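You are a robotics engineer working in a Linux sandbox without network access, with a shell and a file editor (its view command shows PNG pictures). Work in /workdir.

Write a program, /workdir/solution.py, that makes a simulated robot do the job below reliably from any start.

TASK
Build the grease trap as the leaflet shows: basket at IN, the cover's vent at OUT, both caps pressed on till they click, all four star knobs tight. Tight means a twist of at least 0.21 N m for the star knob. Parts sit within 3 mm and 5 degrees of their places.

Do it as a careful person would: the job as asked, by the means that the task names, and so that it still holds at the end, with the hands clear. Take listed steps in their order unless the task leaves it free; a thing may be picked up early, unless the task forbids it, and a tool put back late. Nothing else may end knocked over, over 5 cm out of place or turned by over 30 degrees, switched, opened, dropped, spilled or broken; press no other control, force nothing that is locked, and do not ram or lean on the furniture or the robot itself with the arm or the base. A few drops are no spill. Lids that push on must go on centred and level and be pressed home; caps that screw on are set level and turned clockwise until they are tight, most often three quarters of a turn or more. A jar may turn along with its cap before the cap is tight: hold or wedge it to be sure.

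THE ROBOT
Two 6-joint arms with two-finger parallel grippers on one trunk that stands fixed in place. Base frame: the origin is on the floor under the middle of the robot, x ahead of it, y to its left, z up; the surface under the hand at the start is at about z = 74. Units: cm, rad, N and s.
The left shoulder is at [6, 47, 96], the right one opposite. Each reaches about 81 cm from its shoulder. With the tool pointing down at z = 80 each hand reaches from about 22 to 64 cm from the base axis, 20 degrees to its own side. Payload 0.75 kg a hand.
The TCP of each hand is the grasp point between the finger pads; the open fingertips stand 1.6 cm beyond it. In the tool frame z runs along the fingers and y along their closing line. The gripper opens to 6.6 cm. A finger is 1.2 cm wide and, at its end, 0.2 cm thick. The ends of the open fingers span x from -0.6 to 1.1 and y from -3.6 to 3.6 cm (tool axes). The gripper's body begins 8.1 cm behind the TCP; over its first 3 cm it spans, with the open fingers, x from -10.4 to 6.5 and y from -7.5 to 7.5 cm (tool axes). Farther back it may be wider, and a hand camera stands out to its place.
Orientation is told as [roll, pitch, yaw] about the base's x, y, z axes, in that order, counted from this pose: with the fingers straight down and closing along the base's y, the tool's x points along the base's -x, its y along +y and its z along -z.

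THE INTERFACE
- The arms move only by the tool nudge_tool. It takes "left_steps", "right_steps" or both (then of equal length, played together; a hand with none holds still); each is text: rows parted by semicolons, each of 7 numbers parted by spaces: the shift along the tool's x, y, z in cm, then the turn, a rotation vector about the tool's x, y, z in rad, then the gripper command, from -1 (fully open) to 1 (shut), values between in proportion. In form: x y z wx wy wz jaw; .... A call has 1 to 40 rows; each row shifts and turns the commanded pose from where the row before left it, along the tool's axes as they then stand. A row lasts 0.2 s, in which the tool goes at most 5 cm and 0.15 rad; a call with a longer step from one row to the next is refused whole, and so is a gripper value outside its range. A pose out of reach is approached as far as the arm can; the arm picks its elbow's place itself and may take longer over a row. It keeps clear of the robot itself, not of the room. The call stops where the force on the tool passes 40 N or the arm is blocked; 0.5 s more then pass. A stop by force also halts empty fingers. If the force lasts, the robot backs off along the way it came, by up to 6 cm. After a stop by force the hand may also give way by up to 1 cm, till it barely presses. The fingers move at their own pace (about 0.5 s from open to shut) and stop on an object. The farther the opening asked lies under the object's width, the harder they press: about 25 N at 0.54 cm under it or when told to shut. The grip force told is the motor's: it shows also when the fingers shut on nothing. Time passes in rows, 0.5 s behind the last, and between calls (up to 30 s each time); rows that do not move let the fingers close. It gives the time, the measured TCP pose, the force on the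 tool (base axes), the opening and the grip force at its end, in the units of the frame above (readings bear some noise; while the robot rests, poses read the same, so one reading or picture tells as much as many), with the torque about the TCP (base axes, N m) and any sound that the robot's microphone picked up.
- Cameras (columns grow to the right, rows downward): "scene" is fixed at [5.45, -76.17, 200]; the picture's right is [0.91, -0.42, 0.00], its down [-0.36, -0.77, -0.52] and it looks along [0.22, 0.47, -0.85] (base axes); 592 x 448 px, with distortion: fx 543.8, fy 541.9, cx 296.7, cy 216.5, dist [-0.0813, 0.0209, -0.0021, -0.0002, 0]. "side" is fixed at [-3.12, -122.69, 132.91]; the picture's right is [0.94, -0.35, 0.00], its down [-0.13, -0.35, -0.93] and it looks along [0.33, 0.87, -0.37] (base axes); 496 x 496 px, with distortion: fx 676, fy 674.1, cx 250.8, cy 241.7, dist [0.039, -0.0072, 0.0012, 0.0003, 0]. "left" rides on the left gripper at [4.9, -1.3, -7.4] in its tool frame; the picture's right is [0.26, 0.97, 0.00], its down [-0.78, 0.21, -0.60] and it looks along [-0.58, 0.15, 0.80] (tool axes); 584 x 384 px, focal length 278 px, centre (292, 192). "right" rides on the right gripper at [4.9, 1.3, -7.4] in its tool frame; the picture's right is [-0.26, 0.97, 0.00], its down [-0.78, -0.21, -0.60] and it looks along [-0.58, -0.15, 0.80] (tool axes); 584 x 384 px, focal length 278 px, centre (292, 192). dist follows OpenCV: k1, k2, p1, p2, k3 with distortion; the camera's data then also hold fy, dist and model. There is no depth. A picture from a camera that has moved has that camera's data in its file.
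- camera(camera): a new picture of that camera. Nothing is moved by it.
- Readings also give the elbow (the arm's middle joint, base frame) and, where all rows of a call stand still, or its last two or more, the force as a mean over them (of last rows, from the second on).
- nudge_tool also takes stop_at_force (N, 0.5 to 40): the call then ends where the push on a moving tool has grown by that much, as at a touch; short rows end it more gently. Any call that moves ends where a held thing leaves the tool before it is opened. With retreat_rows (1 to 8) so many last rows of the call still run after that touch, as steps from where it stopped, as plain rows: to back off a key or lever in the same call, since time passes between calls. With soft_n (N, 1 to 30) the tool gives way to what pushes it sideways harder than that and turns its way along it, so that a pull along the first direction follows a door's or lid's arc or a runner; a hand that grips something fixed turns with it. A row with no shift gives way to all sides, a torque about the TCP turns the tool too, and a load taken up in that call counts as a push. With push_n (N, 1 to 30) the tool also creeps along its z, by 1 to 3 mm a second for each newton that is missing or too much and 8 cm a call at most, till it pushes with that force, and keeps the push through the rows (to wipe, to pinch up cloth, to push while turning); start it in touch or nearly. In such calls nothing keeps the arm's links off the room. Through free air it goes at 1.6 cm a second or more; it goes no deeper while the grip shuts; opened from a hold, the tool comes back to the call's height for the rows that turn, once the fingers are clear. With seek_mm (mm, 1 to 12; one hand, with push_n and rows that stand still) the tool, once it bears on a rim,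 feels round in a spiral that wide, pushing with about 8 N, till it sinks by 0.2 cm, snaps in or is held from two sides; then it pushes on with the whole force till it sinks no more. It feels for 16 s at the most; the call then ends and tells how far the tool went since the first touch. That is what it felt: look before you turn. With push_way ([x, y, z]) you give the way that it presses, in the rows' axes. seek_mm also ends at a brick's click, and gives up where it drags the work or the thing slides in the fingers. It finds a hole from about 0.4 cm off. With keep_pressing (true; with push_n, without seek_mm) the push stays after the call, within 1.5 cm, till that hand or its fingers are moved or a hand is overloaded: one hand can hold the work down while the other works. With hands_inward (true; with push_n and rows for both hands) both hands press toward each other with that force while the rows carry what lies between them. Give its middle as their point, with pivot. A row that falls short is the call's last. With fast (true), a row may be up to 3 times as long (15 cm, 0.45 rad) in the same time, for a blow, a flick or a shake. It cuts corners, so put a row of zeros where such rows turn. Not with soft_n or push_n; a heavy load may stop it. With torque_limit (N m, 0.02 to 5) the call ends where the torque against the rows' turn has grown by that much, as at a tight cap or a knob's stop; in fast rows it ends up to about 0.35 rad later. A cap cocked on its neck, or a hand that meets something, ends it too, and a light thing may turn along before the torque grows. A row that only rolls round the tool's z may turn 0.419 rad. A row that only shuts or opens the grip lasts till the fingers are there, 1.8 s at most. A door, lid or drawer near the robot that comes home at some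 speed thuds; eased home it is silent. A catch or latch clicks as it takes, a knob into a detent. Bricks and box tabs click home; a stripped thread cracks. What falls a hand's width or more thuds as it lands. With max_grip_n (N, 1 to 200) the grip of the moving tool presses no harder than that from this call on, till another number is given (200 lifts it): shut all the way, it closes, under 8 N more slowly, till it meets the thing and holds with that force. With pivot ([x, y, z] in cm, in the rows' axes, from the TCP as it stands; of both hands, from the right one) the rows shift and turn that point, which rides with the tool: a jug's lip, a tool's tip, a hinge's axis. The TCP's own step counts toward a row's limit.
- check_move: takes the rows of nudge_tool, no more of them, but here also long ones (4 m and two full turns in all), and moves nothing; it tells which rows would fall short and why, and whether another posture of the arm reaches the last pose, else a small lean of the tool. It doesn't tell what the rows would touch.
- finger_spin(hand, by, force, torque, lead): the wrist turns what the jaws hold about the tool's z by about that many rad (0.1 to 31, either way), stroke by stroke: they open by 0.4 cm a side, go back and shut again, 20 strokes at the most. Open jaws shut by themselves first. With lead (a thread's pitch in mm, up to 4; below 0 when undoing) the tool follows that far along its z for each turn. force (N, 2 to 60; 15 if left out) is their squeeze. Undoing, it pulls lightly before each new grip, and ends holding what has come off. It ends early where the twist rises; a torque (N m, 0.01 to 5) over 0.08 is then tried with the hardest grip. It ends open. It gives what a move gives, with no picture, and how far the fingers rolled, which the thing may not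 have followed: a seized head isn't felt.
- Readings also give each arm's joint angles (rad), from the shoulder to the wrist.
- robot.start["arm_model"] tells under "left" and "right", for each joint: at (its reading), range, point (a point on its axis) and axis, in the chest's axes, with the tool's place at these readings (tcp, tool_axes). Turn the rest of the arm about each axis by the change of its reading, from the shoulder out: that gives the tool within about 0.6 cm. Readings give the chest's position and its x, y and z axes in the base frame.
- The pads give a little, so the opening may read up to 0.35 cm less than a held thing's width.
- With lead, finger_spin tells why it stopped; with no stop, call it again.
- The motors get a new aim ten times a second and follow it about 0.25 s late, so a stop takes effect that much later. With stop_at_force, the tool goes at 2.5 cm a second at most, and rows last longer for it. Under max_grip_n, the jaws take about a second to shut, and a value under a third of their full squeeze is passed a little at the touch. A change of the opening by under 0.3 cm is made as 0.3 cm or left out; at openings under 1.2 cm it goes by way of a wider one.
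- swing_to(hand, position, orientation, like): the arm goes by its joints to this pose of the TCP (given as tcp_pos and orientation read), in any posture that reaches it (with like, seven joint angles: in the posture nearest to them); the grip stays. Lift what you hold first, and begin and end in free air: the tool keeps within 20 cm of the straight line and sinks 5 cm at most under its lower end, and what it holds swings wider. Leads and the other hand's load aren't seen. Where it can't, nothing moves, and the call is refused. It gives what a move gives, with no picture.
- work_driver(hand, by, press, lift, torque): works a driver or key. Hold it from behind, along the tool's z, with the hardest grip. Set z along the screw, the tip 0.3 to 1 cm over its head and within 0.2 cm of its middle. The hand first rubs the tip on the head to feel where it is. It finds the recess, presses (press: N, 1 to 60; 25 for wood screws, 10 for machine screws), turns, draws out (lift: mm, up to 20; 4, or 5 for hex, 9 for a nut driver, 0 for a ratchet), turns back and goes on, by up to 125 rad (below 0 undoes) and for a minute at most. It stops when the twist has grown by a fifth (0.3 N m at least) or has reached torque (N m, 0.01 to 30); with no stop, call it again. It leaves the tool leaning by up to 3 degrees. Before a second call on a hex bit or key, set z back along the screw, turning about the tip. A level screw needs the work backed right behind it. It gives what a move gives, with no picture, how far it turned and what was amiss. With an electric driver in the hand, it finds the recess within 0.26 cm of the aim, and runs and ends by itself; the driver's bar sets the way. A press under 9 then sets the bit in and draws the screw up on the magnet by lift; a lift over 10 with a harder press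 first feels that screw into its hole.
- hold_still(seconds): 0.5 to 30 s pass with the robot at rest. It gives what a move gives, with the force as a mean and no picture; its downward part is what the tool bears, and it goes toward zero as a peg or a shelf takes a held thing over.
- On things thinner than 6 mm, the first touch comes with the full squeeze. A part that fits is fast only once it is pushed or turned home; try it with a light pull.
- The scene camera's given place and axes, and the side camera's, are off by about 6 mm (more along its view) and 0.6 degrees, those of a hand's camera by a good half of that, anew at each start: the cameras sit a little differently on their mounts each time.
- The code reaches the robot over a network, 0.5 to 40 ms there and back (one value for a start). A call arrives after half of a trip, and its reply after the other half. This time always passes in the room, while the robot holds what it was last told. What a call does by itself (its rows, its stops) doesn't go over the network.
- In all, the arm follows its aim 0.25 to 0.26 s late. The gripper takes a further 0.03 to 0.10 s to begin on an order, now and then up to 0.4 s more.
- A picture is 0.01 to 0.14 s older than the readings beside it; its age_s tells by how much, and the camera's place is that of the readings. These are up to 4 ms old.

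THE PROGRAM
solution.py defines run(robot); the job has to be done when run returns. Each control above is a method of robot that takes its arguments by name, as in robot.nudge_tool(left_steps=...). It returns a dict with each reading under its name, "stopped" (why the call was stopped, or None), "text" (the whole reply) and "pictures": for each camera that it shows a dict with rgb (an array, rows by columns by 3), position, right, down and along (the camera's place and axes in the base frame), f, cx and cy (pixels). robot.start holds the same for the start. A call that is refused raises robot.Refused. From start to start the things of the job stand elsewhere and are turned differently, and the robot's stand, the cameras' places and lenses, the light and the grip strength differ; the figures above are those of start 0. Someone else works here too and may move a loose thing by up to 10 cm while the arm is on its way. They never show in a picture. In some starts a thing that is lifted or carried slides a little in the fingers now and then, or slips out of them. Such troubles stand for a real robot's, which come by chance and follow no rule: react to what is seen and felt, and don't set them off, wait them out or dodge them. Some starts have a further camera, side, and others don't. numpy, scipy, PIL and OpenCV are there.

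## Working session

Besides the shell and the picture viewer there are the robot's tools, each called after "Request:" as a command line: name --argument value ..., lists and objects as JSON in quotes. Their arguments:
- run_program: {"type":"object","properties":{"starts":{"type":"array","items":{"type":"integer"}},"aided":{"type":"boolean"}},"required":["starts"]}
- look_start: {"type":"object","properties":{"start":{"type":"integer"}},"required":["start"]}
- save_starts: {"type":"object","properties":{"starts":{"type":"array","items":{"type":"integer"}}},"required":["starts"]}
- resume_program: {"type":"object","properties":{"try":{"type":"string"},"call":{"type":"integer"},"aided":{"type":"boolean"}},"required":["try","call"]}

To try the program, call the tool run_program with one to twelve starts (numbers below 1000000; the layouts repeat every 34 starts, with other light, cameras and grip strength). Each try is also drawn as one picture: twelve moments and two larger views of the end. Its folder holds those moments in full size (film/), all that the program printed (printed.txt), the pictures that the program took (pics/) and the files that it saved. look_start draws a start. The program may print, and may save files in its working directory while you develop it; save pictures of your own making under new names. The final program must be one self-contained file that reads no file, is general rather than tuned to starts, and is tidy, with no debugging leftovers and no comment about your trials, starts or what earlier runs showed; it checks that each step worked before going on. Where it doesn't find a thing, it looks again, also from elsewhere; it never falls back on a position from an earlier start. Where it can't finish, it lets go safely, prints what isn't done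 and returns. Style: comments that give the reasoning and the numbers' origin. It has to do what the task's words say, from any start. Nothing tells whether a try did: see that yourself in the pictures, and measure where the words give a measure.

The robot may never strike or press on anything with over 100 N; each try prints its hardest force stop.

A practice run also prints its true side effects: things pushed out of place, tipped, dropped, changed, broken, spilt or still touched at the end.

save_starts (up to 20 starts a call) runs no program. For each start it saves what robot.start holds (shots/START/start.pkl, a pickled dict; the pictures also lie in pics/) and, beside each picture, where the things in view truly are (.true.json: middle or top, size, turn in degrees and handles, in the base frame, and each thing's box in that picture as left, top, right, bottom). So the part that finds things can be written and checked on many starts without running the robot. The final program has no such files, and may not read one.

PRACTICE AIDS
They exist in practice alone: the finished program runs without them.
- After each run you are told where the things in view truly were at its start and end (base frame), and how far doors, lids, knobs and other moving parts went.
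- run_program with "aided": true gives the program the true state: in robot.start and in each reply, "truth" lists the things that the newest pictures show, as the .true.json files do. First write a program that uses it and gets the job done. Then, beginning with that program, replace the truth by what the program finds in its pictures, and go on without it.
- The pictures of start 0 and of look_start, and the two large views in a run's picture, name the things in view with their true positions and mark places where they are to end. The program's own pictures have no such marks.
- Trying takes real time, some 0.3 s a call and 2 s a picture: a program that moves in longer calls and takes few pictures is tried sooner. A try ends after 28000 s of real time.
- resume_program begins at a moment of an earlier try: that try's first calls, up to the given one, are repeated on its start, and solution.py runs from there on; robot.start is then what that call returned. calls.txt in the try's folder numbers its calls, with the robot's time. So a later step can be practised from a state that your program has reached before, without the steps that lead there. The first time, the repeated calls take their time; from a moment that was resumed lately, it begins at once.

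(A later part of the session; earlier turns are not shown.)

Request:
run_program --starts '[271,272,273,274,275,276,277,278,279,280,281,282]'

```text
start 271: the program ran to its end; ended at 2115 s after 936 calls; force stops 0; side effects: none; picture: runs/058_start271/film.png
truly, at the start (base frame, cm): grease trap tank middle [43.0, 1.2, 81.2], turned 32.0 degrees; strainer basket middle [49.7, -41.7, 80.7], turned 127.0 degrees; weir plate middle [52.5, -18.4, 80.9], turned -90.0 degrees; scum plate middle [52.5, -25.6, 80.9], turned -90.0 degrees; weir plate middle [52.5, -22.0, 80.9], turned -90.0 degrees; scum plate middle [52.5, -29.2, 80.9], turned -90.0 degrees; inlet pipe middle [36.0, -20.9, 79.2], turned -90.0 degrees; outlet tee middle [33.7, -44.0, 77.1], turned -113.0 degrees; grease trap cover middle [50.5, 35.0, 76.8], turned -90.0 degrees; rodding cap middle [28.1, 29.9, 75.6], turned -168.0 degrees; star knob middle [36.4, 48.3, 75.6], turned -37.0 degrees; star knob middle [31.3, 46.0, 75.6], turned 180.0 degrees; star knob middle [36.9, 37.6, 75.6], turned -123.0 degrees; star knob middle [31.3, 39.4, 75.6], turned 180.0 degrees; vent cap middle [30.3, 22.2, 75.6], turned 3.0 degrees; trap parts board middle [45.0, -28.9, 79.1], turned -90.0 degrees
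truly, at the end (base frame, cm): grease trap tank middle [42.0, 0.8, 81.2], turned 147.0 degrees; strainer basket middle [49.2, -3.9, 80.3], turned -33.0 degrees; weir plate middle [45.4, -1.4, 80.5], turned 147.0 degrees; scum plate middle [38.0, 3.3, 80.5], turned 147.0 degrees; weir plate middle [40.4, 1.8, 80.5], turned 147.0 degrees; scum plate middle [43.0, 0.3, 80.5], turned 147.0 degrees; inlet pipe middle [52.8, -6.2, 83.6], turned 147.0 degrees; outlet tee middle [32.2, 7.2, 81.2], turned 146.0 degrees; grease trap cover middle [41.9, 0.8, 89.0], turned 147.0 degrees; rodding cap middle [34.0, 6.0, 85.4], turned 149.0 degrees; star knob middle [55.3, 2.8, 88.3], turned 82.0 degrees; star knob middle [28.8, -1.2, 88.3], turned -11.0 degrees; star knob middle [45.6, -12.1, 88.3], turned 176.0 degrees; star knob middle [38.5, 13.7, 88.3], turned 117.0 degrees; vent cap middle [33.9, 6.1, 88.7], turned 44.0 degrees
The grease trap is built.

start 272: the program ran to its end; ended at 2081 s after 929 calls; force stops 0; side effects: none; picture: runs/058_start272/film.png
truly, at the start (base frame, cm): grease trap tank middle [42.5, -2.2, 81.2], turned -126.0 degrees; strainer basket middle [53.1, -48.1, 80.6], turned -124.0 degrees; weir plate middle [52.5, -23.4, 80.9], turned -90.0 degrees; scum plate middle [52.5, -30.6, 80.9], turned -90.0 degrees; weir plate middle [52.5, -27.0, 80.9], turned -90.0 degrees; scum plate middle [52.5, -34.2, 80.9], turned -90.0 degrees; inlet pipe middle [36.0, -25.9, 79.2], turned -90.0 degrees; outlet tee middle [33.2, -47.0, 77.1], turned -124.0 degrees; grease trap cover middle [50.5, 30.0, 76.8], turned -90.0 degrees; rodding cap middle [32.8, 23.4, 75.9], turned -33.0 degrees; star knob middle [36.5, 44.9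, 74.9], turned 75.0 degrees; star knob middle [28.2, 43.0, 75.1], turned 156.0 degrees; star knob middle [37.5, 34.4, 75.6], turned 180.0 degrees; star knob middle [31.3, 34.4, 75.6], turned 180.0 degrees; vent cap middle [32.1, 17.9, 75.6], turned 170.0 degrees; lid board middle [45.0, 30.0, 74.4], turned -90.0 degrees
truly, at the end (base frame, cm): grease trap tank middle [39.1, -3.4, 81.2], turned 107.0 degrees; weir plate middle [40.2, -7.3, 80.5], turned 107.0 degrees; scum plate middle [37.7, 1.0, 80.5], turned 107.0 degrees; weir plate middle [38.5, -1.8, 80.5], turned 107.0 degrees; scum plate middle [39.3, -4.6, 80.5], turned 107.0 degrees; inlet pipe middle [42.9, -15.8, 83.6], turned 107.0 degrees; outlet tee middle [35.6, 7.7, 81.2], turned 107.0 degrees; grease trap cover middle [39.0, -3.3, 89.0], turned 107.0 degrees; rodding cap middle [36.2, 5.7, 85.4], turned 177.0 degrees; star knob middle [44.6, 8.7, 88.3], turned -135.0 degrees; star knob middle [27.6, 3.5, 88.3], turned -173.0 degrees; star knob middle [33.5, -15.6, 88.3], turned -107.0 degrees; star knob middle [50.5, -10.4, 88.3], turned -46.0 degrees; vent cap middle [36.2, 5.8, 88.7], turned 143.0 degrees
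star knob: the star knob is no longer where it was
The grease trap is built.

start 273: the program ran to its end; ended at 1739 s after 829 calls; force stops 0; side effects: none; picture: runs/058_start273/film.png
truly, at the start (base frame, cm): grease trap tank middle [49.9, -3.5, 81.2], turned -1.0 degrees; strainer basket middle [70.7, -50.3, 79.9], turned -91.0 degrees; weir plate middle [62.5, -23.4, 80.9], turned -90.0 degrees; scum plate middle [62.5, -30.6, 80.9], turned -90.0 degrees; weir plate middle [62.5, -27.0, 80.9], turned -90.0 degrees; scum plate middle [62.5, -34.2, 80.9], turned -90.0 degrees; inlet pipe middle [46.0, -25.9, 79.2], turned -90.0 degrees; outlet tee middle [58.5, -50.6, 76.8], turned 45.0 degrees; grease trap cover middle [67.8, 32.8, 76.8], turned -19.0 degrees; rodding cap middle [41.6, 26.3, 75.9], turned 179.0 degrees; star knob middle [47.0, 41.7, 75.6], turned 179.0 degrees; star knob middle [41.0, 50.0, 74.8], turned -42.0 degrees; star knob middle [46.8, 35.1, 75.6], turned 179.0 degrees; star knob middle [40.6, 35.2, 75.6], turned 179.0 degrees; vent cap middle [43.9, 17.1, 75.6], turned -127.0 degrees; lid board middle [54.2, 30.5, 74.4], turned -91.0 degrees
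truly, at the end (base frame, cm): grease trap tank middle [48.0, -0.3, 81.2], turned 114.0 degrees; strainer basket middle [51.5, -8.2, 80.3], turned 114.0 degrees; weir plate middle [47.2, 1.3, 80.5], turned 114.0 degrees; scum plate middle [46.1, 4.0, 80.5], turned 114.0 degrees; weir plate middle [49.5, -4.0, 80.5], turned 114.0 degrees; scum plate middle [48.4, -1.3, 80.5], turned 114.0 degrees; inlet pipe middle [53.3, -12.1, 83.6], turned 114.0 degrees; outlet tee middle [43.2, 10.4, 81.2], turned 115.0 degrees; grease trap cover middle [47.9, -0.3, 89.0], turned 115.0 degrees; rodding cap middle [44.1, 8.5, 85.4], turned -115.0 degrees; star knob middle [44.0, -13.1, 88.3], turned -101.0 degrees; star knob middle [60.2, -5.7, 88.3], turned 52.0 degrees; star knob middle [46.8, 35.1, 75.6], turned 179.0 degrees; star knob middle [52.0, 12.5, 88.9], turned -99.0 degrees; vent cap middle [43.9, 17.1, 75.6], turned -127.0 degrees
star knob: neither hand can turn the knob there
star knob: neither hand can turn the knob there
star knob: neither hand can turn the knob there
star knob: neither hand can turn the knob there
star knob: neither hand can turn the knob there
star knob: neither hand can turn the knob there
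star knob: neither hand can turn the knob there
star knob: neither hand can turn the knob there
star knob: neither hand can turn the knob there
Given up: 9 tries were in vain. Not done: star knob, star knob, vent cap.

start 274: the program ran to its end; ended at 2176 s after 1012 calls; force stops 0; side effects: none; picture: runs/058_start274/film.png
truly, at the start (base frame, cm): grease trap tank middle [51.0, -6.9, 81.2], turned -140.0 degrees; strainer basket middle [61.3, -56.1, 79.9], turned 88.0 degrees; weir plate middle [58.1, -28.0, 80.9], turned -92.0 degrees; scum plate middle [57.8, -35.2, 80.9], turned -92.0 degrees; weir plate middle [57.9, -31.6, 80.9], turned -92.0 degrees; scum plate middle [57.7, -38.8, 80.9], turned -92.0 degrees; inlet pipe middle [41.5, -30.0, 79.2], turned -92.0 degrees; outlet tee middle [35.4, -41.5, 77.1], turned 168.0 degrees; grease trap cover middle [59.0, 25.2, 76.8], turned -176.0 degrees; rodding cap middle [37.4, 20.5, 75.9], turned -179.0 degrees; star knob middle [38.3, 44.0, 74.8], turned 15.0 degrees; star knob middle [36.0, 36.0, 75.6], turned -179.0 degrees; star knob middle [41.8, 26.8, 75.6], turned 91.0 degrees; star knob middle [34.3, 30.4, 75.6], turned -53.0 degrees; vent cap middle [34.6, 14.0, 75.6], turned 160.0 degrees; lid board middle [49.8, 25.2, 74.4], turned -89.0 degrees
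truly, at the end (base frame, cm): grease trap tank middle [44.3, -3.5, 81.2], turned 30.0 degrees; strainer basket middle [36.9, -7.8, 80.3], turned 30.0 degrees; weir plate middle [45.9, -2.5, 80.5], turned -150.0 degrees; scum plate middle [48.4, -1.2, 80.5], turned -150.0 degrees; weir plate middle [40.8, -5.5, 80.5], turned -150.0 degrees; scum plate middle [43.4, -4.0, 80.5], turned -150.0 degrees; inlet pipe middle [33.2, -9.9, 83.6], turned -150.0 degrees; outlet tee middle [54.4, 2.3, 81.2], turned 30.0 degrees; grease trap cover middle [44.3, -3.4, 89.0], turned 30.0 degrees; rodding cap middle [52.6, 1.3, 85.4], turned 59.0 degrees; star knob middle [48.6, 9.2, 88.3], turned -34.0 degrees; star knob middle [31.2, -0.7, 88.3], turned 85.0 degrees; star knob middle [57.4, -6.2, 88.3], turned -35.0 degrees; star knob middle [40.1, -16.2, 88.3], turned 22.0 degrees; vent cap middle [52.7, 1.4, 88.7], turned -138.0 degrees
The grease trap is built.

start 275: the program ran to its end; ended at 2445 s after 1113 calls; force stops 0; side effects: none; picture: runs/058_start275/film.png
truly, at the start (base frame, cm): grease trap tank middle [46.6, 5.6, 81.2], turned -2.0 degrees; strainer basket middle [54.1, -41.0, 80.7], turned 166.0 degrees; weir plate middle [51.0, -18.2, 80.9], turned -91.0 degrees; scum plate middle [50.9, -25.4, 80.9], turned -91.0 degrees; weir plate middle [50.9, -21.8, 80.9], turned -91.0 degrees; scum plate middle [50.8, -29.0, 80.9], turned -91.0 degrees; inlet pipe middle [34.5, -20.4, 79.2], turned -91.0 degrees; outlet tee middle [31.1, -46.7, 76.8], turned 169.0 degrees; grease trap cover middle [50.5, 35.0, 76.8], turned -90.0 degrees; rodding cap middle [32.5, 30.5, 75.9], turned 180.0 degrees; star knob middle [40.9,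 54.9, 74.8], turned -102.0 degrees; star knob middle [29.7, 54.2, 74.8], turned 144.0 degrees; star knob middle [37.3, 44.2, 75.6], turned -73.0 degrees; star knob middle [33.8, 38.1, 75.6], turned 24.0 degrees; vent cap middle [28.1, 24.9, 75.3], turned -137.0 degrees; lid board middle [45.0, 35.0, 74.4], turned -90.0 degrees
truly, at the end (base frame, cm): grease trap tank middle [34.5, 3.2, 81.2], turned 90.0 degrees; strainer basket middle [34.7, -5.4, 80.3], turned -90.0 degrees; weir plate middle [34.6, -0.8, 80.5], turned 90.0 degrees; scum plate middle [34.4, 7.9, 80.5], turned 90.0 degrees; weir plate middle [34.4, 5.0, 80.5], turned 90.0 degrees; scum plate middle [34.5, 2.1, 80.5], turned 90.0 degrees; inlet pipe middle [34.6, -9.6, 83.6], turned 90.0 degrees; outlet tee middle [34.4, 14.9, 81.2], turned 90.0 degrees; grease trap cover middle [34.6, 3.3, 89.0], turned 90.0 degrees; rodding cap middle [34.4, 12.8, 85.4], turned 13.0 degrees; star knob middle [25.7, -6.9, 88.3], turned -78.0 degrees; star knob middle [25.6, 13.1, 88.3], turned 90.0 degrees; star knob middle [43.5, -6.8, 88.3], turned 62.0 degrees; star knob middle [43.4, 13.2, 88.3], turned -39.0 degrees; vent cap middle [34.6, 12.9, 88.7], turned -140.0 degrees
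scum plate: the scum plate did not come up
outlet tee: the outlet tee sticks 0.6 cm over its seat
outlet tee: the outlet tee sticks 1.5 cm over its seat
star knob: the tank is no longer where it was
The grease trap is built.

start 276: the program ran to its end; ended at 2185 s after 1029 calls; force stops 0; side effects: none; picture: runs/058_start276/film.png
truly, at the start (base frame, cm): grease trap tank middle [53.2, -2.8, 81.2], turned -105.0 degrees; strainer basket middle [64.2, -44.1, 80.7], turned 93.0 degrees; weir plate middle [58.7, -23.9, 80.9], turned -90.0 degrees; scum plate middle [58.7, -31.1, 80.9], turned -90.0 degrees; weir plate middle [58.7, -27.5, 80.9], turned -90.0 degrees; scum plate middle [58.7, -34.7, 80.9], turned -90.0 degrees; inlet pipe middle [42.2, -26.5, 79.2], turned -90.0 degrees; outlet tee middle [33.4, -55.2, 76.8], turned -114.0 degrees; grease trap cover middle [66.4, 28.2, 76.8], turned 92.0 degrees; rodding cap middle [42.2, 24.9, 75.9], turned 2.0 degrees; star knob middle [46.3, 40.9, 75.6], turned -14.0 degrees; star knob middle [35.9, 40.6, 75.6], turned -27.0 degrees; star knob middle [49.9, 31.5, 75.6], turned 159.0 degrees; star knob middle [35.8, 31.3, 75.6], turned -172.0 degrees; vent cap middle [48.9, 15.9, 75.3], turned -91.0 degrees
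truly, at the end (base frame, cm): grease trap tank middle [45.2, -0.6, 81.2], turned 130.0 degrees; strainer basket middle [50.8, -7.2, 80.3], turned -50.0 degrees; weir plate middle [44.1, 0.8, 80.5], turned 130.0 degrees; scum plate middle [42.2, 3.0, 80.5], turned 130.0 degrees; weir plate middle [47.9, -3.7, 80.5], turned 130.0 degrees; scum plate middle [46.0, -1.4, 80.5], turned 130.0 degrees; inlet pipe middle [53.6, -10.4, 83.6], turned 131.0 degrees; outlet tee middle [37.6, 8.3, 81.2], turned 130.0 degrees; grease trap cover middle [45.2, -0.5, 89.0], turned 131.0 degrees; rodding cap middle [39.0, 6.7, 85.4], turned 176.0 degrees; star knob middle [44.9, -14.0, 88.3], turned 156.0 degrees; star knob middle [31.9, 1.2, 88.3], turned -53.0 degrees; star knob middle [58.5, -2.4, 88.3], turned -51.0 degrees; star knob middle [45.5, 12.8, 88.3], turned -178.0 degrees; vent cap middle [39.0, 6.8, 88.7], turned -110.0 degrees
star knob: the star knob is no longer where it was
The grease trap is built.

start 277: the program ran to its end; ended at 2193 s after 993 calls; force stops 0; side effects: none; picture: runs/058_start277/film.png
truly, at the start (base frame, cm): grease trap tank middle [43.5, -3.8, 81.2], turned -95.0 degrees; strainer basket middle [56.3, -49.6, 80.4], turned -69.0 degrees; weir plate middle [53.5, -23.3, 80.9], turned -90.0 degrees; scum plate middle [53.6, -30.5, 80.9], turned -90.0 degrees; weir plate middle [53.6, -26.9, 80.9], turned -90.0 degrees; scum plate middle [53.6, -34.1, 80.9], turned -90.0 degrees; inlet pipe middle [37.1, -25.9, 79.2], turned -90.0 degrees; outlet tee middle [32.7, -57.1, 76.3], turned -2.0 degrees; grease trap cover middle [57.2, 30.6, 76.8], turned 44.0 degrees; rodding cap middle [34.9, 21.9, 75.9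], turned 143.0 degrees; star knob middle [37.5, 40.5, 75.6], turned 179.0 degrees; star knob middle [30.1, 44.6, 74.9], turned -119.0 degrees; star knob middle [37.4, 33.9, 75.6], turned 179.0 degrees; star knob middle [32.0, 36.1, 75.6], turned 93.0 degrees; vent cap middle [36.5, 14.7, 75.3], turned -121.0 degrees; trap parts board middle [46.1, -33.8, 79.1], turned -90.0 degrees
truly, at the end (base frame, cm): grease trap tank middle [42.9, -3.1, 81.2], turned 123.0 degrees; strainer basket middle [47.7, -10.2, 80.3], turned 123.0 degrees; weir plate middle [45.2, -6.4, 80.5], turned 123.0 degrees; scum plate middle [40.3, 0.9, 80.5], turned 123.0 degrees; weir plate middle [42.0, -1.5, 80.5], turned 123.0 degrees; scum plate middle [43.6, -3.9, 80.5], turned 123.0 degrees; inlet pipe middle [49.9, -13.8, 83.6], turned 123.0 degrees; outlet tee middle [36.5, 6.7, 81.2], turned 123.0 degrees; grease trap cover middle [42.8, -3.0, 89.0], turned 123.0 degrees; rodding cap middle [37.6, 5.0, 85.4], turned 101.0 degrees; star knob middle [40.9, -16.3, 88.3], turned 90.0 degrees; star knob middle [44.9, 10.2, 88.3], turned -3.0 degrees; star knob middle [30.0, 0.5, 88.3], turned 90.0 degrees; star knob middle [55.8, -6.6, 88.3], turned -127.0 degrees; vent cap middle [37.5, 5.0, 88.7], turned 6.0 degrees
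The grease trap is built.

start 278: the program ran to its end; ended at 2204 s after 1031 calls; force stops 0; side effects: none; picture: runs/058_start278/film.png
truly, at the start (base frame, cm): grease trap tank middle [54.8, -6.7, 81.2], turned 106.0 degrees; strainer basket middle [59.7, -59.2, 79.9], turned 108.0 degrees; weir plate middle [62.5, -28.4, 80.9], turned -90.0 degrees; scum plate middle [62.5, -35.6, 80.9], turned -90.0 degrees; weir plate middle [62.5, -32.0, 80.9], turned -90.0 degrees; scum plate middle [62.5, -39.2, 80.9], turned -90.0 degrees; inlet pipe middle [46.0, -30.9, 79.2], turned -90.0 degrees; outlet tee middle [45.4, -42.2, 77.6], turned -122.0 degrees; grease trap cover middle [62.9, 28.8, 76.8], turned 89.0 degrees; rodding cap middle [39.7, 20.4, 75.9], turned -137.0 degrees; star knob middle [46.9, 35.5, 75.6], turned -178.0 degrees; star knob middle [46.0, 44.8, 74.8], turned 134.0 degrees; star knob middle [46.1, 30.4, 75.6], turned -84.0 degrees; star knob middle [41.7, 30.2, 75.6], turned -80.0 degrees; vent cap middle [41.1, 13.3, 75.6], turned 19.0 degrees
truly, at the end (base frame, cm): grease trap tank middle [47.5, -6.0, 81.2], turned 96.0 degrees; strainer basket middle [48.3, -14.4, 80.3], turned 96.0 degrees; weir plate middle [47.2, -4.1, 80.5], turned -84.0 degrees; scum plate middle [47.0, -1.3, 80.5], turned -84.0 degrees; weir plate middle [47.8, -9.9, 80.5], turned -84.0 degrees; scum plate middle [47.6, -7.0, 80.5], turned -84.0 degrees; inlet pipe middle [48.8, -18.7, 83.6], turned -84.0 degrees; outlet tee middle [46.3, 5.7, 81.2], turned 96.0 degrees; grease trap cover middle [47.5, -6.1, 89.0], turned 96.0 degrees; rodding cap middle [46.5, 3.6, 85.4], turned 134.0 degrees; star knob middle [55.3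, 4.9, 88.3], turned 111.0 degrees; star knob middle [39.7, -16.8, 88.3], turned 168.0 degrees; star knob middle [37.6, 3.0, 88.3], turned -151.0 degrees; star knob middle [57.4, -15.0, 88.3], turned 24.0 degrees; vent cap middle [46.5, 3.5, 88.7], turned 98.0 degrees
star knob: the tank is no longer where it was
The grease trap is built.

start 279: the program ran to its end; ended at 2439 s after 1111 calls; force stops 0; side effects: none; picture: runs/058_start279/film.png
truly, at the start (base frame, cm): grease trap tank middle [52.9, -7.0, 81.2], turned 119.0 degrees; strainer basket middle [58.1, -49.9, 80.7], turned -154.0 degrees; weir plate middle [62.5, -28.4, 80.9], turned -90.0 degrees; scum plate middle [62.5, -35.6, 80.9], turned -90.0 degrees; weir plate middle [62.5, -32.0, 80.9], turned -90.0 degrees; scum plate middle [62.5, -39.2, 80.9], turned -90.0 degrees; inlet pipe middle [46.0, -30.9, 79.2], turned -90.0 degrees; outlet tee middle [47.5, -51.3, 77.1], turned -51.0 degrees; grease trap cover middle [60.5, 25.0, 76.8], turned -90.0 degrees; rodding cap middle [42.5, 20.5, 75.9], turned 180.0 degrees; star knob middle [55.8, 43.4, 74.8], turned -128.0 degrees; star knob middle [38.9, 42.3, 74.8], turned 14.0 degrees; star knob middle [46.2, 29.6, 75.6], turned -13.0 degrees; star knob middle [38.1, 30.9, 74.9], turned 126.0 degrees; vent cap middle [43.0, 14.1, 75.6], turned 77.0 degrees; lid board middle [55.0, 25.0, 74.4], turned -90.0 degrees
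truly, at the end (base frame, cm): grease trap tank middle [43.7, -7.9, 81.2], turned 92.0 degrees; strainer basket middle [44.0, -16.6, 80.3], turned 92.0 degrees; weir plate middle [43.8, -12.0, 80.5], turned 92.0 degrees; scum plate middle [43.5, -3.2, 80.5], turned 92.0 degrees; weir plate middle [43.5, -6.1, 80.5], turned 92.0 degrees; scum plate middle [43.7, -9.1, 80.5], turned 92.0 degrees; inlet pipe middle [44.2, -20.8, 83.6], turned 92.0 degrees; outlet tee middle [43.3, 3.7, 81.2], turned 92.0 degrees; grease trap cover middle [43.6, -8.0, 89.0], turned 92.0 degrees; rodding cap middle [43.3, 1.6, 85.4], turned 78.0 degrees; star knob middle [35.1, -18.2, 88.3], turned -89.0 degrees; star knob middle [52.9, -17.6, 88.3], turned 150.0 degrees; star knob middle [52.2, 2.3, 88.3], turned -141.0 degrees; star knob middle [34.5, 1.7, 88.3], turned -151.0 degrees; vent cap middle [43.3, 1.6, 88.7], turned 155.0 degrees
The grease trap is built.

start 280: the program ran to its end; ended at 2364 s after 1088 calls; force stops 0; side effects: none; picture: runs/058_start280/film.png
truly, at the start (base frame, cm): grease trap tank middle [55.3, -7.4, 81.2], turned -72.0 degrees; strainer basket middle [69.3, -55.6, 80.3], turned -105.0 degrees; weir plate middle [62.3, -28.8, 80.9], turned -88.0 degrees; scum plate middle [62.6, -36.0, 80.9], turned -88.0 degrees; weir plate middle [62.4, -32.4, 80.9], turned -88.0 degrees; scum plate middle [62.7, -39.6, 80.9], turned -88.0 degrees; inlet pipe middle [45.9, -31.9, 79.2], turned -88.0 degrees; outlet tee middle [39.0, -39.0, 77.1], turned 118.0 degrees; grease trap cover middle [68.2, 25.3, 76.8], turned -24.0 degrees; rodding cap middle [43.7, 20.4, 75.9], turned 180.0 degrees; star knob middle [49.1, 38.5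, 75.6], turned -174.0 degrees; star knob middle [43.0, 42.8, 74.8], turned 147.0 degrees; star knob middle [48.8, 27.6, 75.6], turned 163.0 degrees; star knob middle [40.6, 29.6, 75.6], turned -164.0 degrees; vent cap middle [43.1, 12.6, 75.6], turned 1.0 degrees
truly, at the end (base frame, cm): grease trap tank middle [43.4, -9.3, 81.2], turned 90.0 degrees; strainer basket middle [43.5, -17.9, 80.3], turned 90.0 degrees; weir plate middle [43.3, -13.4, 80.5], turned 90.0 degrees; scum plate middle [43.3, -4.6, 80.5], turned 90.0 degrees; weir plate middle [43.3, -7.6, 80.5], turned 90.0 degrees; scum plate middle [43.3, -10.5, 80.5], turned 90.0 degrees; inlet pipe middle [43.5, -22.2, 83.6], turned -90.0 degrees; outlet tee middle [43.3, 2.4, 81.2], turned 91.0 degrees; grease trap cover middle [43.4, -9.3, 89.0], turned 90.0 degrees; rodding cap middle [43.3, 0.3, 85.4], turned 102.0 degrees; star knob middle [52.3, -19.3, 88.3], turned -99.0 degrees; star knob middle [52.2, 0.7, 88.3], turned 55.0 degrees; star knob middle [34.4, 0.6, 88.3], turned 88.0 degrees; star knob middle [34.5, -19.4, 88.3], turned -69.0 degrees; vent cap middle [43.4, 0.3, 88.7], turned -14.0 degrees
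The grease trap is built.

start 281: the program ran to its end; ended at 2072 s after 930 calls; force stops 0; side effects: none; picture: runs/058_start281/film.png
truly, at the start (base frame, cm): grease trap tank middle [40.9, -3.3, 81.2], turned 170.0 degrees; strainer basket middle [59.3, -44.6, 80.7], turned -51.0 degrees; weir plate middle [52.5, -23.4, 80.9], turned -90.0 degrees; scum plate middle [52.5, -30.6, 80.9], turned -90.0 degrees; weir plate middle [52.5, -27.0, 80.9], turned -90.0 degrees; scum plate middle [52.5, -34.2, 80.9], turned -90.0 degrees; inlet pipe middle [36.0, -25.9, 79.2], turned -90.0 degrees; outlet tee middle [28.2, -45.4, 76.8], turned 100.0 degrees; grease trap cover middle [50.1, 29.0, 76.8], turned -92.0 degrees; rodding cap middle [30.2, 24.5, 75.9], turned -44.0 degrees; star knob middle [46.2, 49.2, 74.8], turned 98.0 degrees; star knob middle [29.5, 47.0, 74.8], turned 139.0 degrees; star knob middle [35.9, 35.5, 75.6], turned -34.0 degrees; star knob middle [29.8, 35.5, 75.6], turned -152.0 degrees; vent cap middle [33.8, 18.5, 75.6], turned 178.0 degrees; trap parts board middle [45.0, -33.9, 79.1], turned -90.0 degrees
truly, at the end (base frame, cm): grease trap tank middle [38.5, -3.5, 81.2], turned 109.0 degrees; strainer basket middle [41.4, -11.6, 80.3], turned 109.0 degrees; weir plate middle [39.9, -7.3, 80.5], turned 109.0 degrees; scum plate middle [36.9, 1.0, 80.5], turned 109.0 degrees; weir plate middle [37.8, -1.8, 80.5], turned 109.0 degrees; scum plate middle [38.8, -4.6, 80.5], turned 109.0 degrees; inlet pipe middle [42.8, -15.6, 83.6], turned 110.0 degrees; outlet tee middle [34.6, 7.6, 81.2], turned 109.0 degrees; grease trap cover middle [38.5, -3.4, 89.0], turned 109.0 degrees; rodding cap middle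 [35.3, 5.6, 85.4], turned -115.0 degrees; star knob middle [33.5, -15.8, 88.3], turned -168.0 degrees; star knob middle [26.8, 3.0, 88.3], turned 42.0 degrees; star knob middle [50.2, -9.9, 88.3], turned 132.0 degrees; star knob middle [43.6, 8.9, 88.3], turned 168.0 degrees; vent cap middle [35.3, 5.7, 88.7], turned 91.0 degrees
The grease trap is built.

start 282: the program ran to its end; ended at 2175 s after 973 calls; force stops 0; side effects: none; picture: runs/058_start282/film.png
truly, at the start (base frame, cm): grease trap tank middle [48.5, 7.3, 81.2], turned 86.0 degrees; strainer basket middle [60.6, -37.9, 80.6], turned 37.0 degrees; weir plate middle [52.5, -13.4, 80.9], turned -90.0 degrees; scum plate middle [52.5, -20.6, 80.9], turned -90.0 degrees; weir plate middle [52.5, -17.0, 80.9], turned -90.0 degrees; scum plate middle [52.5, -24.2, 80.9], turned -90.0 degrees; inlet pipe middle [36.0, -15.9, 79.2], turned -90.0 degrees; outlet tee middle [33.0, -37.9, 77.1], turned -50.0 degrees; grease trap cover middle [50.5, 40.0, 76.8], turned -90.0 degrees; rodding cap middle [32.5, 35.5, 75.9], turned -180.0 degrees; star knob middle [36.2, 51.6, 75.6], turned 88.0 degrees; star knob middle [38.8, 59.0, 74.8], turned -1.0 degrees; star knob middle [37.5, 44.4, 75.6], turned -180.0 degrees; star knob middle [30.5, 48.8, 75.6], turned -1.0 degrees; vent cap middle [36.6, 27.9, 75.6], turned -92.0 degrees; trap parts board middle [45.0, -23.9, 79.1], turned -90.0 degrees
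truly, at the end (base frame, cm): grease trap tank middle [39.0, 8.6, 81.2], turned 179.0 degrees; strainer basket middle [47.6, 8.4, 80.3], turned -1.0 degrees; weir plate middle [37.2, 8.6, 80.5], turned 179.0 degrees; scum plate middle [34.3, 8.7, 80.5], turned 179.0 degrees; weir plate middle [43.0, 8.5, 80.5], turned 179.0 degrees; scum plate middle [40.1, 8.6, 80.5], turned 179.0 degrees; inlet pipe middle [51.8, 8.4, 83.6], turned 179.0 degrees; outlet tee middle [27.3, 8.9, 81.2], turned 179.0 degrees; grease trap cover middle [39.1, 8.6, 89.0], turned 179.0 degrees; rodding cap middle [29.4, 8.8, 85.4], turned 120.0 degrees; star knob middle [29.2, 17.7, 88.3], turned 23.0 degrees; star knob middle [49.2, 17.3, 88.3], turned 177.0 degrees; star knob middle [28.9, -0.1, 88.3], turned 111.0 degrees; star knob middle [48.9, -0.5, 88.3], turned -92.0 degrees; vent cap middle [29.5, 8.7, 88.7], turned -135.0 degrees
The grease trap is built.
```

View /workdir/runs/058_start273/film.png

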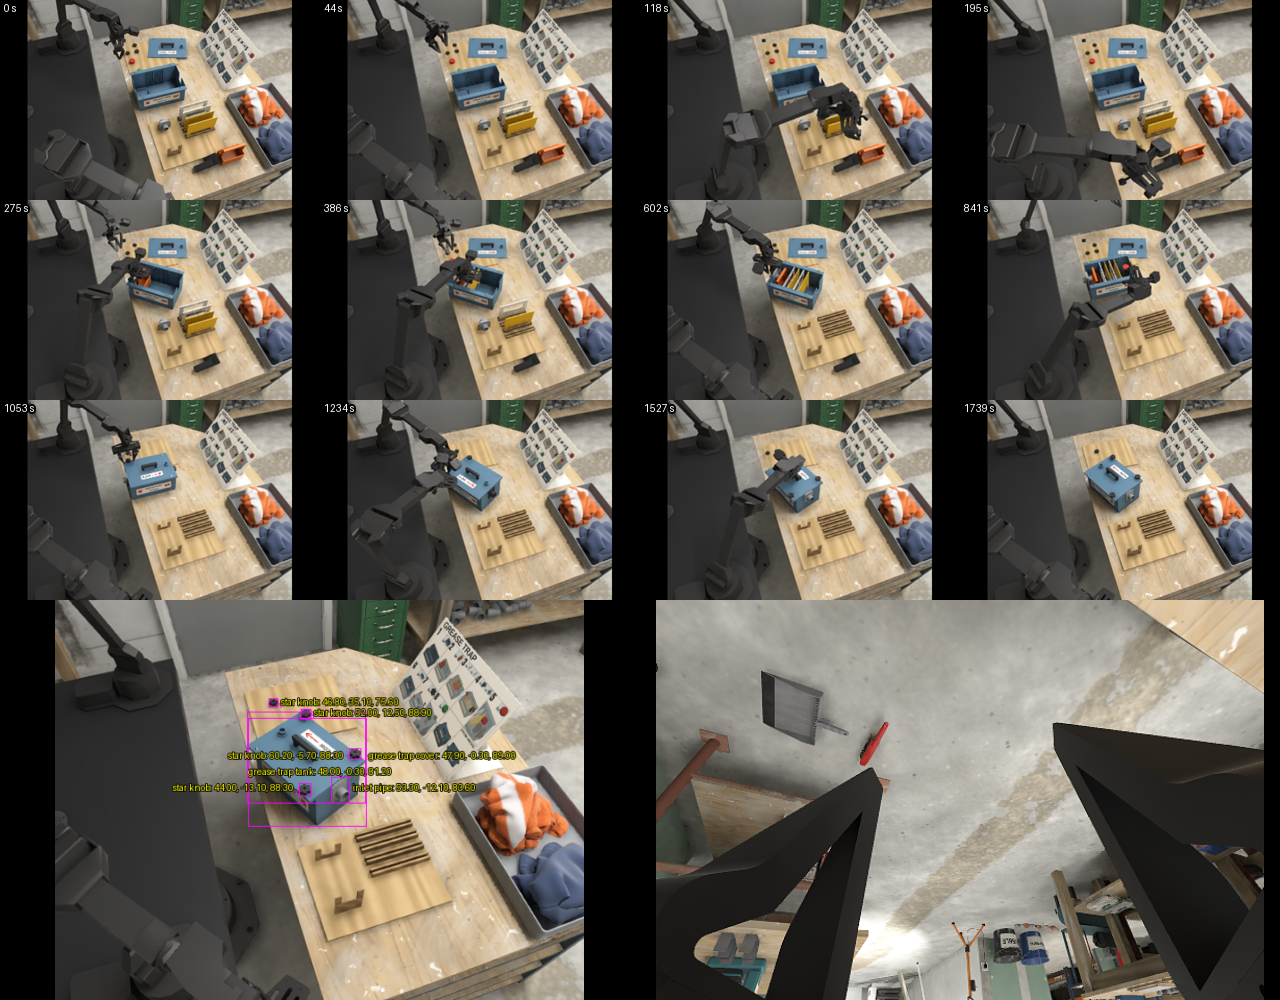

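```bash
cd /workdir && cat dev/md_knob.py && cat dev/dbg.py && tail -30 runs/058_start273/calls.txt | cut -c1-200; ls runs/058_start273
```

```text
from mc_insert import *
# ======================================================================================
# Star knobs: about five turns of 1 mm each, in strokes as long as the arm's reach allows.
# ======================================================================================
LOBE = np.pi / 3
PITCH = 0.1
ACROSS = 2.74                                   # the knob's width over two flats
WIDE = 5.2                                      # opened so far, the fingers pass a cm outside the lobes
# Twists in N m, beyond the wrist's friction. 0.21 is asked; the mean of two readings is good to 0.02.
TIGHT, ENOUGH = 0.31, 0.255
# Grips across two flats, in the frame of a knob that is home. The first turns about the hand's last joint alone.
# The second has the fingers' middle, which lies beside the TCP, on the flats, and so bears 0.1 N m more.
SPINNING = frame(DOWN, 2.35 * Z)
WRENCHING = frame(DOWN, 2.15 * Z) @ shift(-0.48 * X)


def stroke_range(world, knob):
    """The arm, and the turns of its hand (from, down to) through which it can go. The hand has to stand
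    upright: then only its last joint moves, whereas the play of the large ones would drag the tank about."""
    angles, best = np.arange(0, 4 * np.pi, 5 * DEG), (-np.inf,)
    axis = world.tank.pose @ shift(*knob.seat[:2, 3], RIM + LID)
    tools = np.array([axis @ turn(angle * Z) @ SPINNING for angle in angles])
    for arm in world.arms:
        free = (arm.margin(tools) > 0.04) & (arm.margin(tools @ shift(-3 * Z)) > -0.1)
        free[free] = world.gaps(placed(hand_balls(WIDE), tools[free]), world.others(knob)).min(1, initial=3) > 0.1
        for first, last in np.flatnonzero(np.diff(np.r_[0, free, 0])).reshape(-1, 2):
            if (last - first) * 5 * DEG > 2 * LOBE:
                worth = min((last - first) * 5 * DEG, 5.5) + arm.margin(tools[(first + last) // 2])
                best = max(best, (worth, arm, angles[last - 1], angles[first]), key=lambda way: way[0])
    if len(best) == 1:
        raise Setback("neither hand can turn the knob there")
    return best[1:]


class Screwing:
    """A started knob's way down its stud."""

    def __init__(self, world, knob):
        self.world, self.knob, self.stud = world, knob, knob.seat[:2, 3]
        self.arm, self.first, self.last = stroke_range(world, knob)
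        self.bias, self.frictions = np.zeros(3), []

    def tool(self, angle, grip):
        return shift(self.bias) @ self.world.tank.pose @ shift(*self.stud, RIM + LID) @ turn(angle * Z) @ grip

    def arc(self, a, b, grip):
        """Going clockwise the hand presses with a few newtons, which keeps the thread engaged."""
        return self.arm.joints(np.array([shift(-0.3 * Z * (b < a)) @ self.tool(angle, grip)
                                         for angle in np.linspace(a, b, int(abs(b - a) / 0.1) + 2)[1:]]))

    def flats(self):
        """The hand's turn at which a stroke begins."""
        return self.first - (self.first - yaw_of(self.knob.seat)) % LOBE

    def twist(self):
        """The torque against a clockwise turn of the hand, with the friction of its last joint."""
        return -self.arm.torque @ self.arm.read[:3, 2]

    def see(self):
        """Follow the tank, which wanders a little with each stroke, and see how the knob stands on its stud."""
        world, knob, views = self.world, self.knob, [self.world.picture(self.arm)]
        world.register(views)
        found = best_of(fit(knob.shape, knob.pose @ turn(k * LOBE / 3 * Z), spread(0.15, 0.2, 0.5, 7), views,
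                            world.others(knob)) for k in range(3))
        seen = found and inv(world.tank.pose) @ found.pose
        if not found or found.share < 0.27 or norm(seen[:2, 3] - self.stud) > 0.5:
            knob.built_in = False
            raise Setback("the knob is not seen on its stud")
        knob.seat = flat(*self.stud, seen[2, 3], yaw_of(seen))
        world.set_tank(world.tank.pose @ shift(*(seen[:2, 3] - self.stud), 0))

    def close(self, grip):
        """Take hold of the knob; returns the hand's turn."""
        arm, angle = self.arm, self.flats()
        if arm.margin(self.tool((self.first + self.last) / 2, grip)) < -0.05:
            raise Setback("the tank has wandered out of reach")
        arm.settle(self.tool(angle, grip), 0.15)
        arm.grip(0.0)
        if not 2.5 < arm.opening < 3.2:
            raise Setback("the fingers missed the knob")
        return angle

    def go_back(self, angle):
        """Let go after a stroke that began at this turn of the hand, and wind the hand back."""
        arm, knob, before = self.arm, self.knob, self.knob.middle
        now = angle + 0.3 - (0.3 + yaw_of(inv(self.tool(angle, SPINNING)) @ arm.tool)) % (2 * np.pi)
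        knob.seat = flat(*self.stud, knob.seat[2, 3] - PITCH * (angle - now) / (2 * np.pi), now)
        arm.grip(WIDE)
        arm.follow(self.arc(now, max(self.flats(), now), SPINNING), pace=3.2)
        self.see()
        # Where the hand has drawn the knob, there its true middle is: aim the other way by as much.
        self.bias = np.clip(self.bias - 0.6 * (knob.middle - before) * [1, 1, 0], -0.35, 0.35)

    def spin(self):
        """One long stroke. False if the knob has begun to bear."""
        angle = self.close(SPINNING)
        free = self.arm.follow(self.arc(angle, self.last, SPINNING), pace=3.2, bound=True, torque_limit=0.15)
        if free:                                # the reading is all friction then
            self.frictions.append(self.twist())
        self.go_back(angle)
        return free

    def wrench(self):
        """Turn on in small steps, each good for 0.035 N m, and return the highest twist reached. The fingers may
        first slide for up to 8 steps, till they lie flat on the knob. If the twist stops growing after that,
        the tank turns along or they slide off again, and more would only do harm."""
        arm, angle = self.arm, self.close(WRENCHING)
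        friction = np.median(self.frictions) if len(self.frictions) > 2 else 0.13
        twists, means, bearing = [0.0], [], []
        for now in angle - 0.06 * np.arange(20):
            arm.follow(self.arc(now, now - 0.06, WRENCHING), pace=1.0, bound=True)
            twists.append(self.twist() - friction)
            means.append(np.mean(twists[-2:]))
            if bearing or arm.opening < ACROSS + 0.03 or len(means) > 8:
                bearing.append(means[-1])
            stalled = max(bearing, default=0) > 0.15 and np.argmax(bearing) < len(bearing) - 3
            if means[-1] > TIGHT or stalled or arm.opening < ACROSS - 0.12:
                break
        self.go_back(angle)
        return max(means)

    def finish(self):
        arm, twists = self.arm, []
        self.world.make_way(arm, self.knob.middle)
        arm.jaw = WIDE
        self.world.go(arm, self.tool(self.flats(), SPINNING) @ shift(-3 * Z))
        self.see()
        tool = self.tool(self.flats(), SPINNING)
        arm.move(tool @ shift(-3 * Z), tool, pace=1.2)
        for _ in range(int(70 / (self.first - self.last - LOBE))):          # the thread is 40 rad long
            if twists and twists[-1] > 0.12 or not self.spin():
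                twists.append(self.wrench())
                # Weak fingers may not get that far, but what several tries agree on needs less margin.
                if twists[-1] > ENOUGH or len(twists) > 2 and min(twists[-3:]) > 0.21:
                    return arm.move(arm.tool @ shift(-3 * Z), pace=1.5)
                if len(twists) > 5:
                    break
        raise Setback("the knob does not get tight")
"""Development helpers: call counting, checkpoints, logs."""
import sys,os,pickle,time,traceback,glob
import m3_parts,m7_find,m4_vision
from m1_geom import *
np.set_printoptions(precision=2,suppress=True,linewidth=200)
T0=time.process_time()
class Proxy:
    def __init__(s,robot,n=0): s.__dict__.update(r=robot,n=n,truth={},clock=0,last=None,shots=0); open('first_call','w').write(str(n))
    def __getattr__(s,k):
        v=getattr(s.r,k)
        if k in('Refused','start'): return v
        def f(**kw):
            s.n+=1; r=v(**kw); s.clock=r.get('clock',s.clock); s.last=r
            if r.get('stopped'): log('   STOP',k,r['stopped'])
            for l in r.get('text','').splitlines():
                if l.startswith('heard'): log('   SOUND',l,r.get('heard'))
            th=r.get('truth'); s.shots+=k=='camera'
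            if th and k=='camera':
                s.truth=th['things'] if isinstance(th,dict) else th
            return r
        return f
P=[None]
def log(*a): print(f'{P[0].n if P[0] else 0}',*a,flush=True)
def ids():
    d={id(v):('k',k) for k,v in m7_find.KINDS.items()}; d.update({id(v):('s',k) for k,v in m3_parts.SHAPES.items()}); return d
def save(obj,tag):
    D=ids()
    class Pk(pickle.Pickler):
        def persistent_id(s,o): return ('r',0) if o is P[0] else D.get(id(o))
    Pk(open(f'ck_{P[0].n}.pkl','wb')).dump(obj); log('CK',tag,f'{P[0].clock:.0f}s cpu{time.process_time()-T0:.0f}')
def load(path):
    class Up(pickle.Unpickler):
        def persistent_load(s,p): return P[0] if p[0]=='r' else (m7_find.KINDS if p[0]=='k' else m3_parts.SHAPES)[p[1]]
    w=Up(open(path,'rb')).load()
    from copy import copy
    for t in w.things: t.__dict__.setdefault('misses',[]); t.__dict__.setdefault('clicked',False); t.__dict__.setdefault('built_in',t.seat is not None)
    for a in w.arms: a.__dict__.setdefault('clicked',False)
    if not hasattr(w,'pieces'):
        w.pieces=[]; w.tank.kind=copy(w.tank.kind)
        for t in list(w.things):
            if t.seat is not None: t.seat[2,3]=0.2 if t.seat[2,3]<1 else 6.2; w.absorb(t)
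    if w.scene: w.scene.k=0
    return w
def fmt(T): return f'({T[0,3]:.2f} {T[1,3]:.2f} {T[2,3]:.2f} y{yaw_of(T)/DEG:.1f} t{tilt_of(T)/DEG:.1f})'
def stp(v): return '('+' '.join(f'{x:.2f}' for x in v[:3])+' | '+' '.join(f'{x/DEG:.1f}' for x in v[3:])+')'
NM={'tank':'grease trap tank','closed tank':'grease trap cover','basket':'strainer basket','cover':'grease trap cover','board':'lid board','rack':'trap parts board'}
def tru(thing):
    c=[t for t in P[0].truth if t['name']==NM.get(thing.name,thing.name)]
    if not c: return 'truth?'
    m=apply(thing.pose,[0,0,14.83] if thing.name=='closed tank' else m3_parts.SHAPES[thing.name].middle)
    t=min(c,key=lambda t:norm(m-t['centre']))
    return f"E{np.round(m-t['centre'],2)} Y{t['yaw']:.0f} T{t['tilt']}"
VIEWS=[]
def keep(view,things,tag):
    """Save an overlay picture."""
    from show import overlay
    os.makedirs('ov',exist_ok=True)
    cv2.imwrite(f'ov/{P[0].n:04d}_{len(VIEWS):03d}_{tag}.jpg',overlay(view,things,2,tag=f'{P[0].n} {tag}'),[1,88]); VIEWS.append(0)
def wrap_method(cls,name,before=None,after=None):
    f=getattr(cls,name)
    def g(self,*a,**k):
        if before: before(self,*a,**k)
        r=f(self,*a,**k)
        if after: after(r,self,*a,**k)
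        return r
    setattr(cls,name,g)
def start(robot,n=0):
    sys.stdout=open('out.txt','w',buffering=1); P[0]=Proxy(robot,n); return P[0]
FITS=[]
def record(mods):
    """Keep every fit's inputs, for replay offline."""
    import m4_vision
    V=m4_vision.View; init=V.__init__; names={id(v):k for k,v in m3_parts.SHAPES.items()}
    def vi(s,*a,**k): init(s,*a,**k); s.k=P[0].shots
    V.__init__=vi
    out=open('fits.pkl','wb')
    def fit(shape,T,cov,views,others=(),**k):
        r=m4_vision.fit(shape,T,cov,views,others,**k)
        for s in [shape]+[s for s,_ in others]:
            if id(s) not in names: names[id(s)]='tank%d'%len(names); FITS.append(s); pickle.dump(dict(new=names[id(s)],shape=s),out)
        if 1:
            pickle.dump(dict(n=P[0].n,by=sys._getframe(1).f_code.co_name,name=names[id(shape)],T=T,cov=cov,k=k,views=[(v.k,v.pose,cv2.imencode('.png',v.free.astype(np.uint8))[1]) for v in views],others=[(names.get(id(s)),p) for s,p in others],res=r and (r.pose,r.share,r.count),truth=P[0].truth),out); out.flush()
        P[0].__dict__['fit']=r
        return r
    for m in mods: m.fit=fit
def trace(cls):
    """Log the main methods."""
    wrap_method(cls,'recognise',after=lambda r,w,t,views,hint:log(' rec',t.name,r,fmt(t.pose),tru(t)))
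    wrap_method(cls,'take',before=lambda w,a,t,g:log(' take',a.name,t.name,g),after=lambda r,w,a,t,g:log('  took',a.opening,'lean',round(np.arccos(min(1,-a.tool[2,2]))/DEG),tru(t)))
    wrap_method(cls,'fit_held',after=lambda r,w,a,view:log('  held',r and f'{r.share:.2f} n{r.count}','hold',a.hold[:3,3],'%.0f'%(np.arctan2(a.hold[0,2],-a.hold[2,2])/DEG),a.opening))
800 1688.2 s nudge_tool
801 1688.2 s camera
802 1692.4 s nudge_tool
803 1692.5 s camera
804 1695.8 s nudge_tool
805 1695.8 s camera
806 1699.2 s nudge_tool
807 1699.2 s camera
808 1701.5 s nudge_tool
809 1701.5 s camera
810 1705.7 s nudge_tool
811 1705.7 s camera
812 1709.0 s nudge_tool
813 1709.0 s camera
814 1712.4 s nudge_tool
815 1712.5 s camera
816 1714.7 s nudge_tool
817 1714.7 s camera
818 1718.9 s nudge_tool
819 1718.9 s camera
820 1722.2 s nudge_tool
821 1722.3 s camera
822 1725.7 s nudge_tool
823 1725.7 s camera
824 1728.0 s nudge_tool
825 1728.1 s camera
826 1732.2 s nudge_tool
827 1732.3 s camera
828 1733.6 s nudge_tool
829 1739.0 s nudge_tool
calls.txt
film
film.png
pics
printed.txt
solution.py
```

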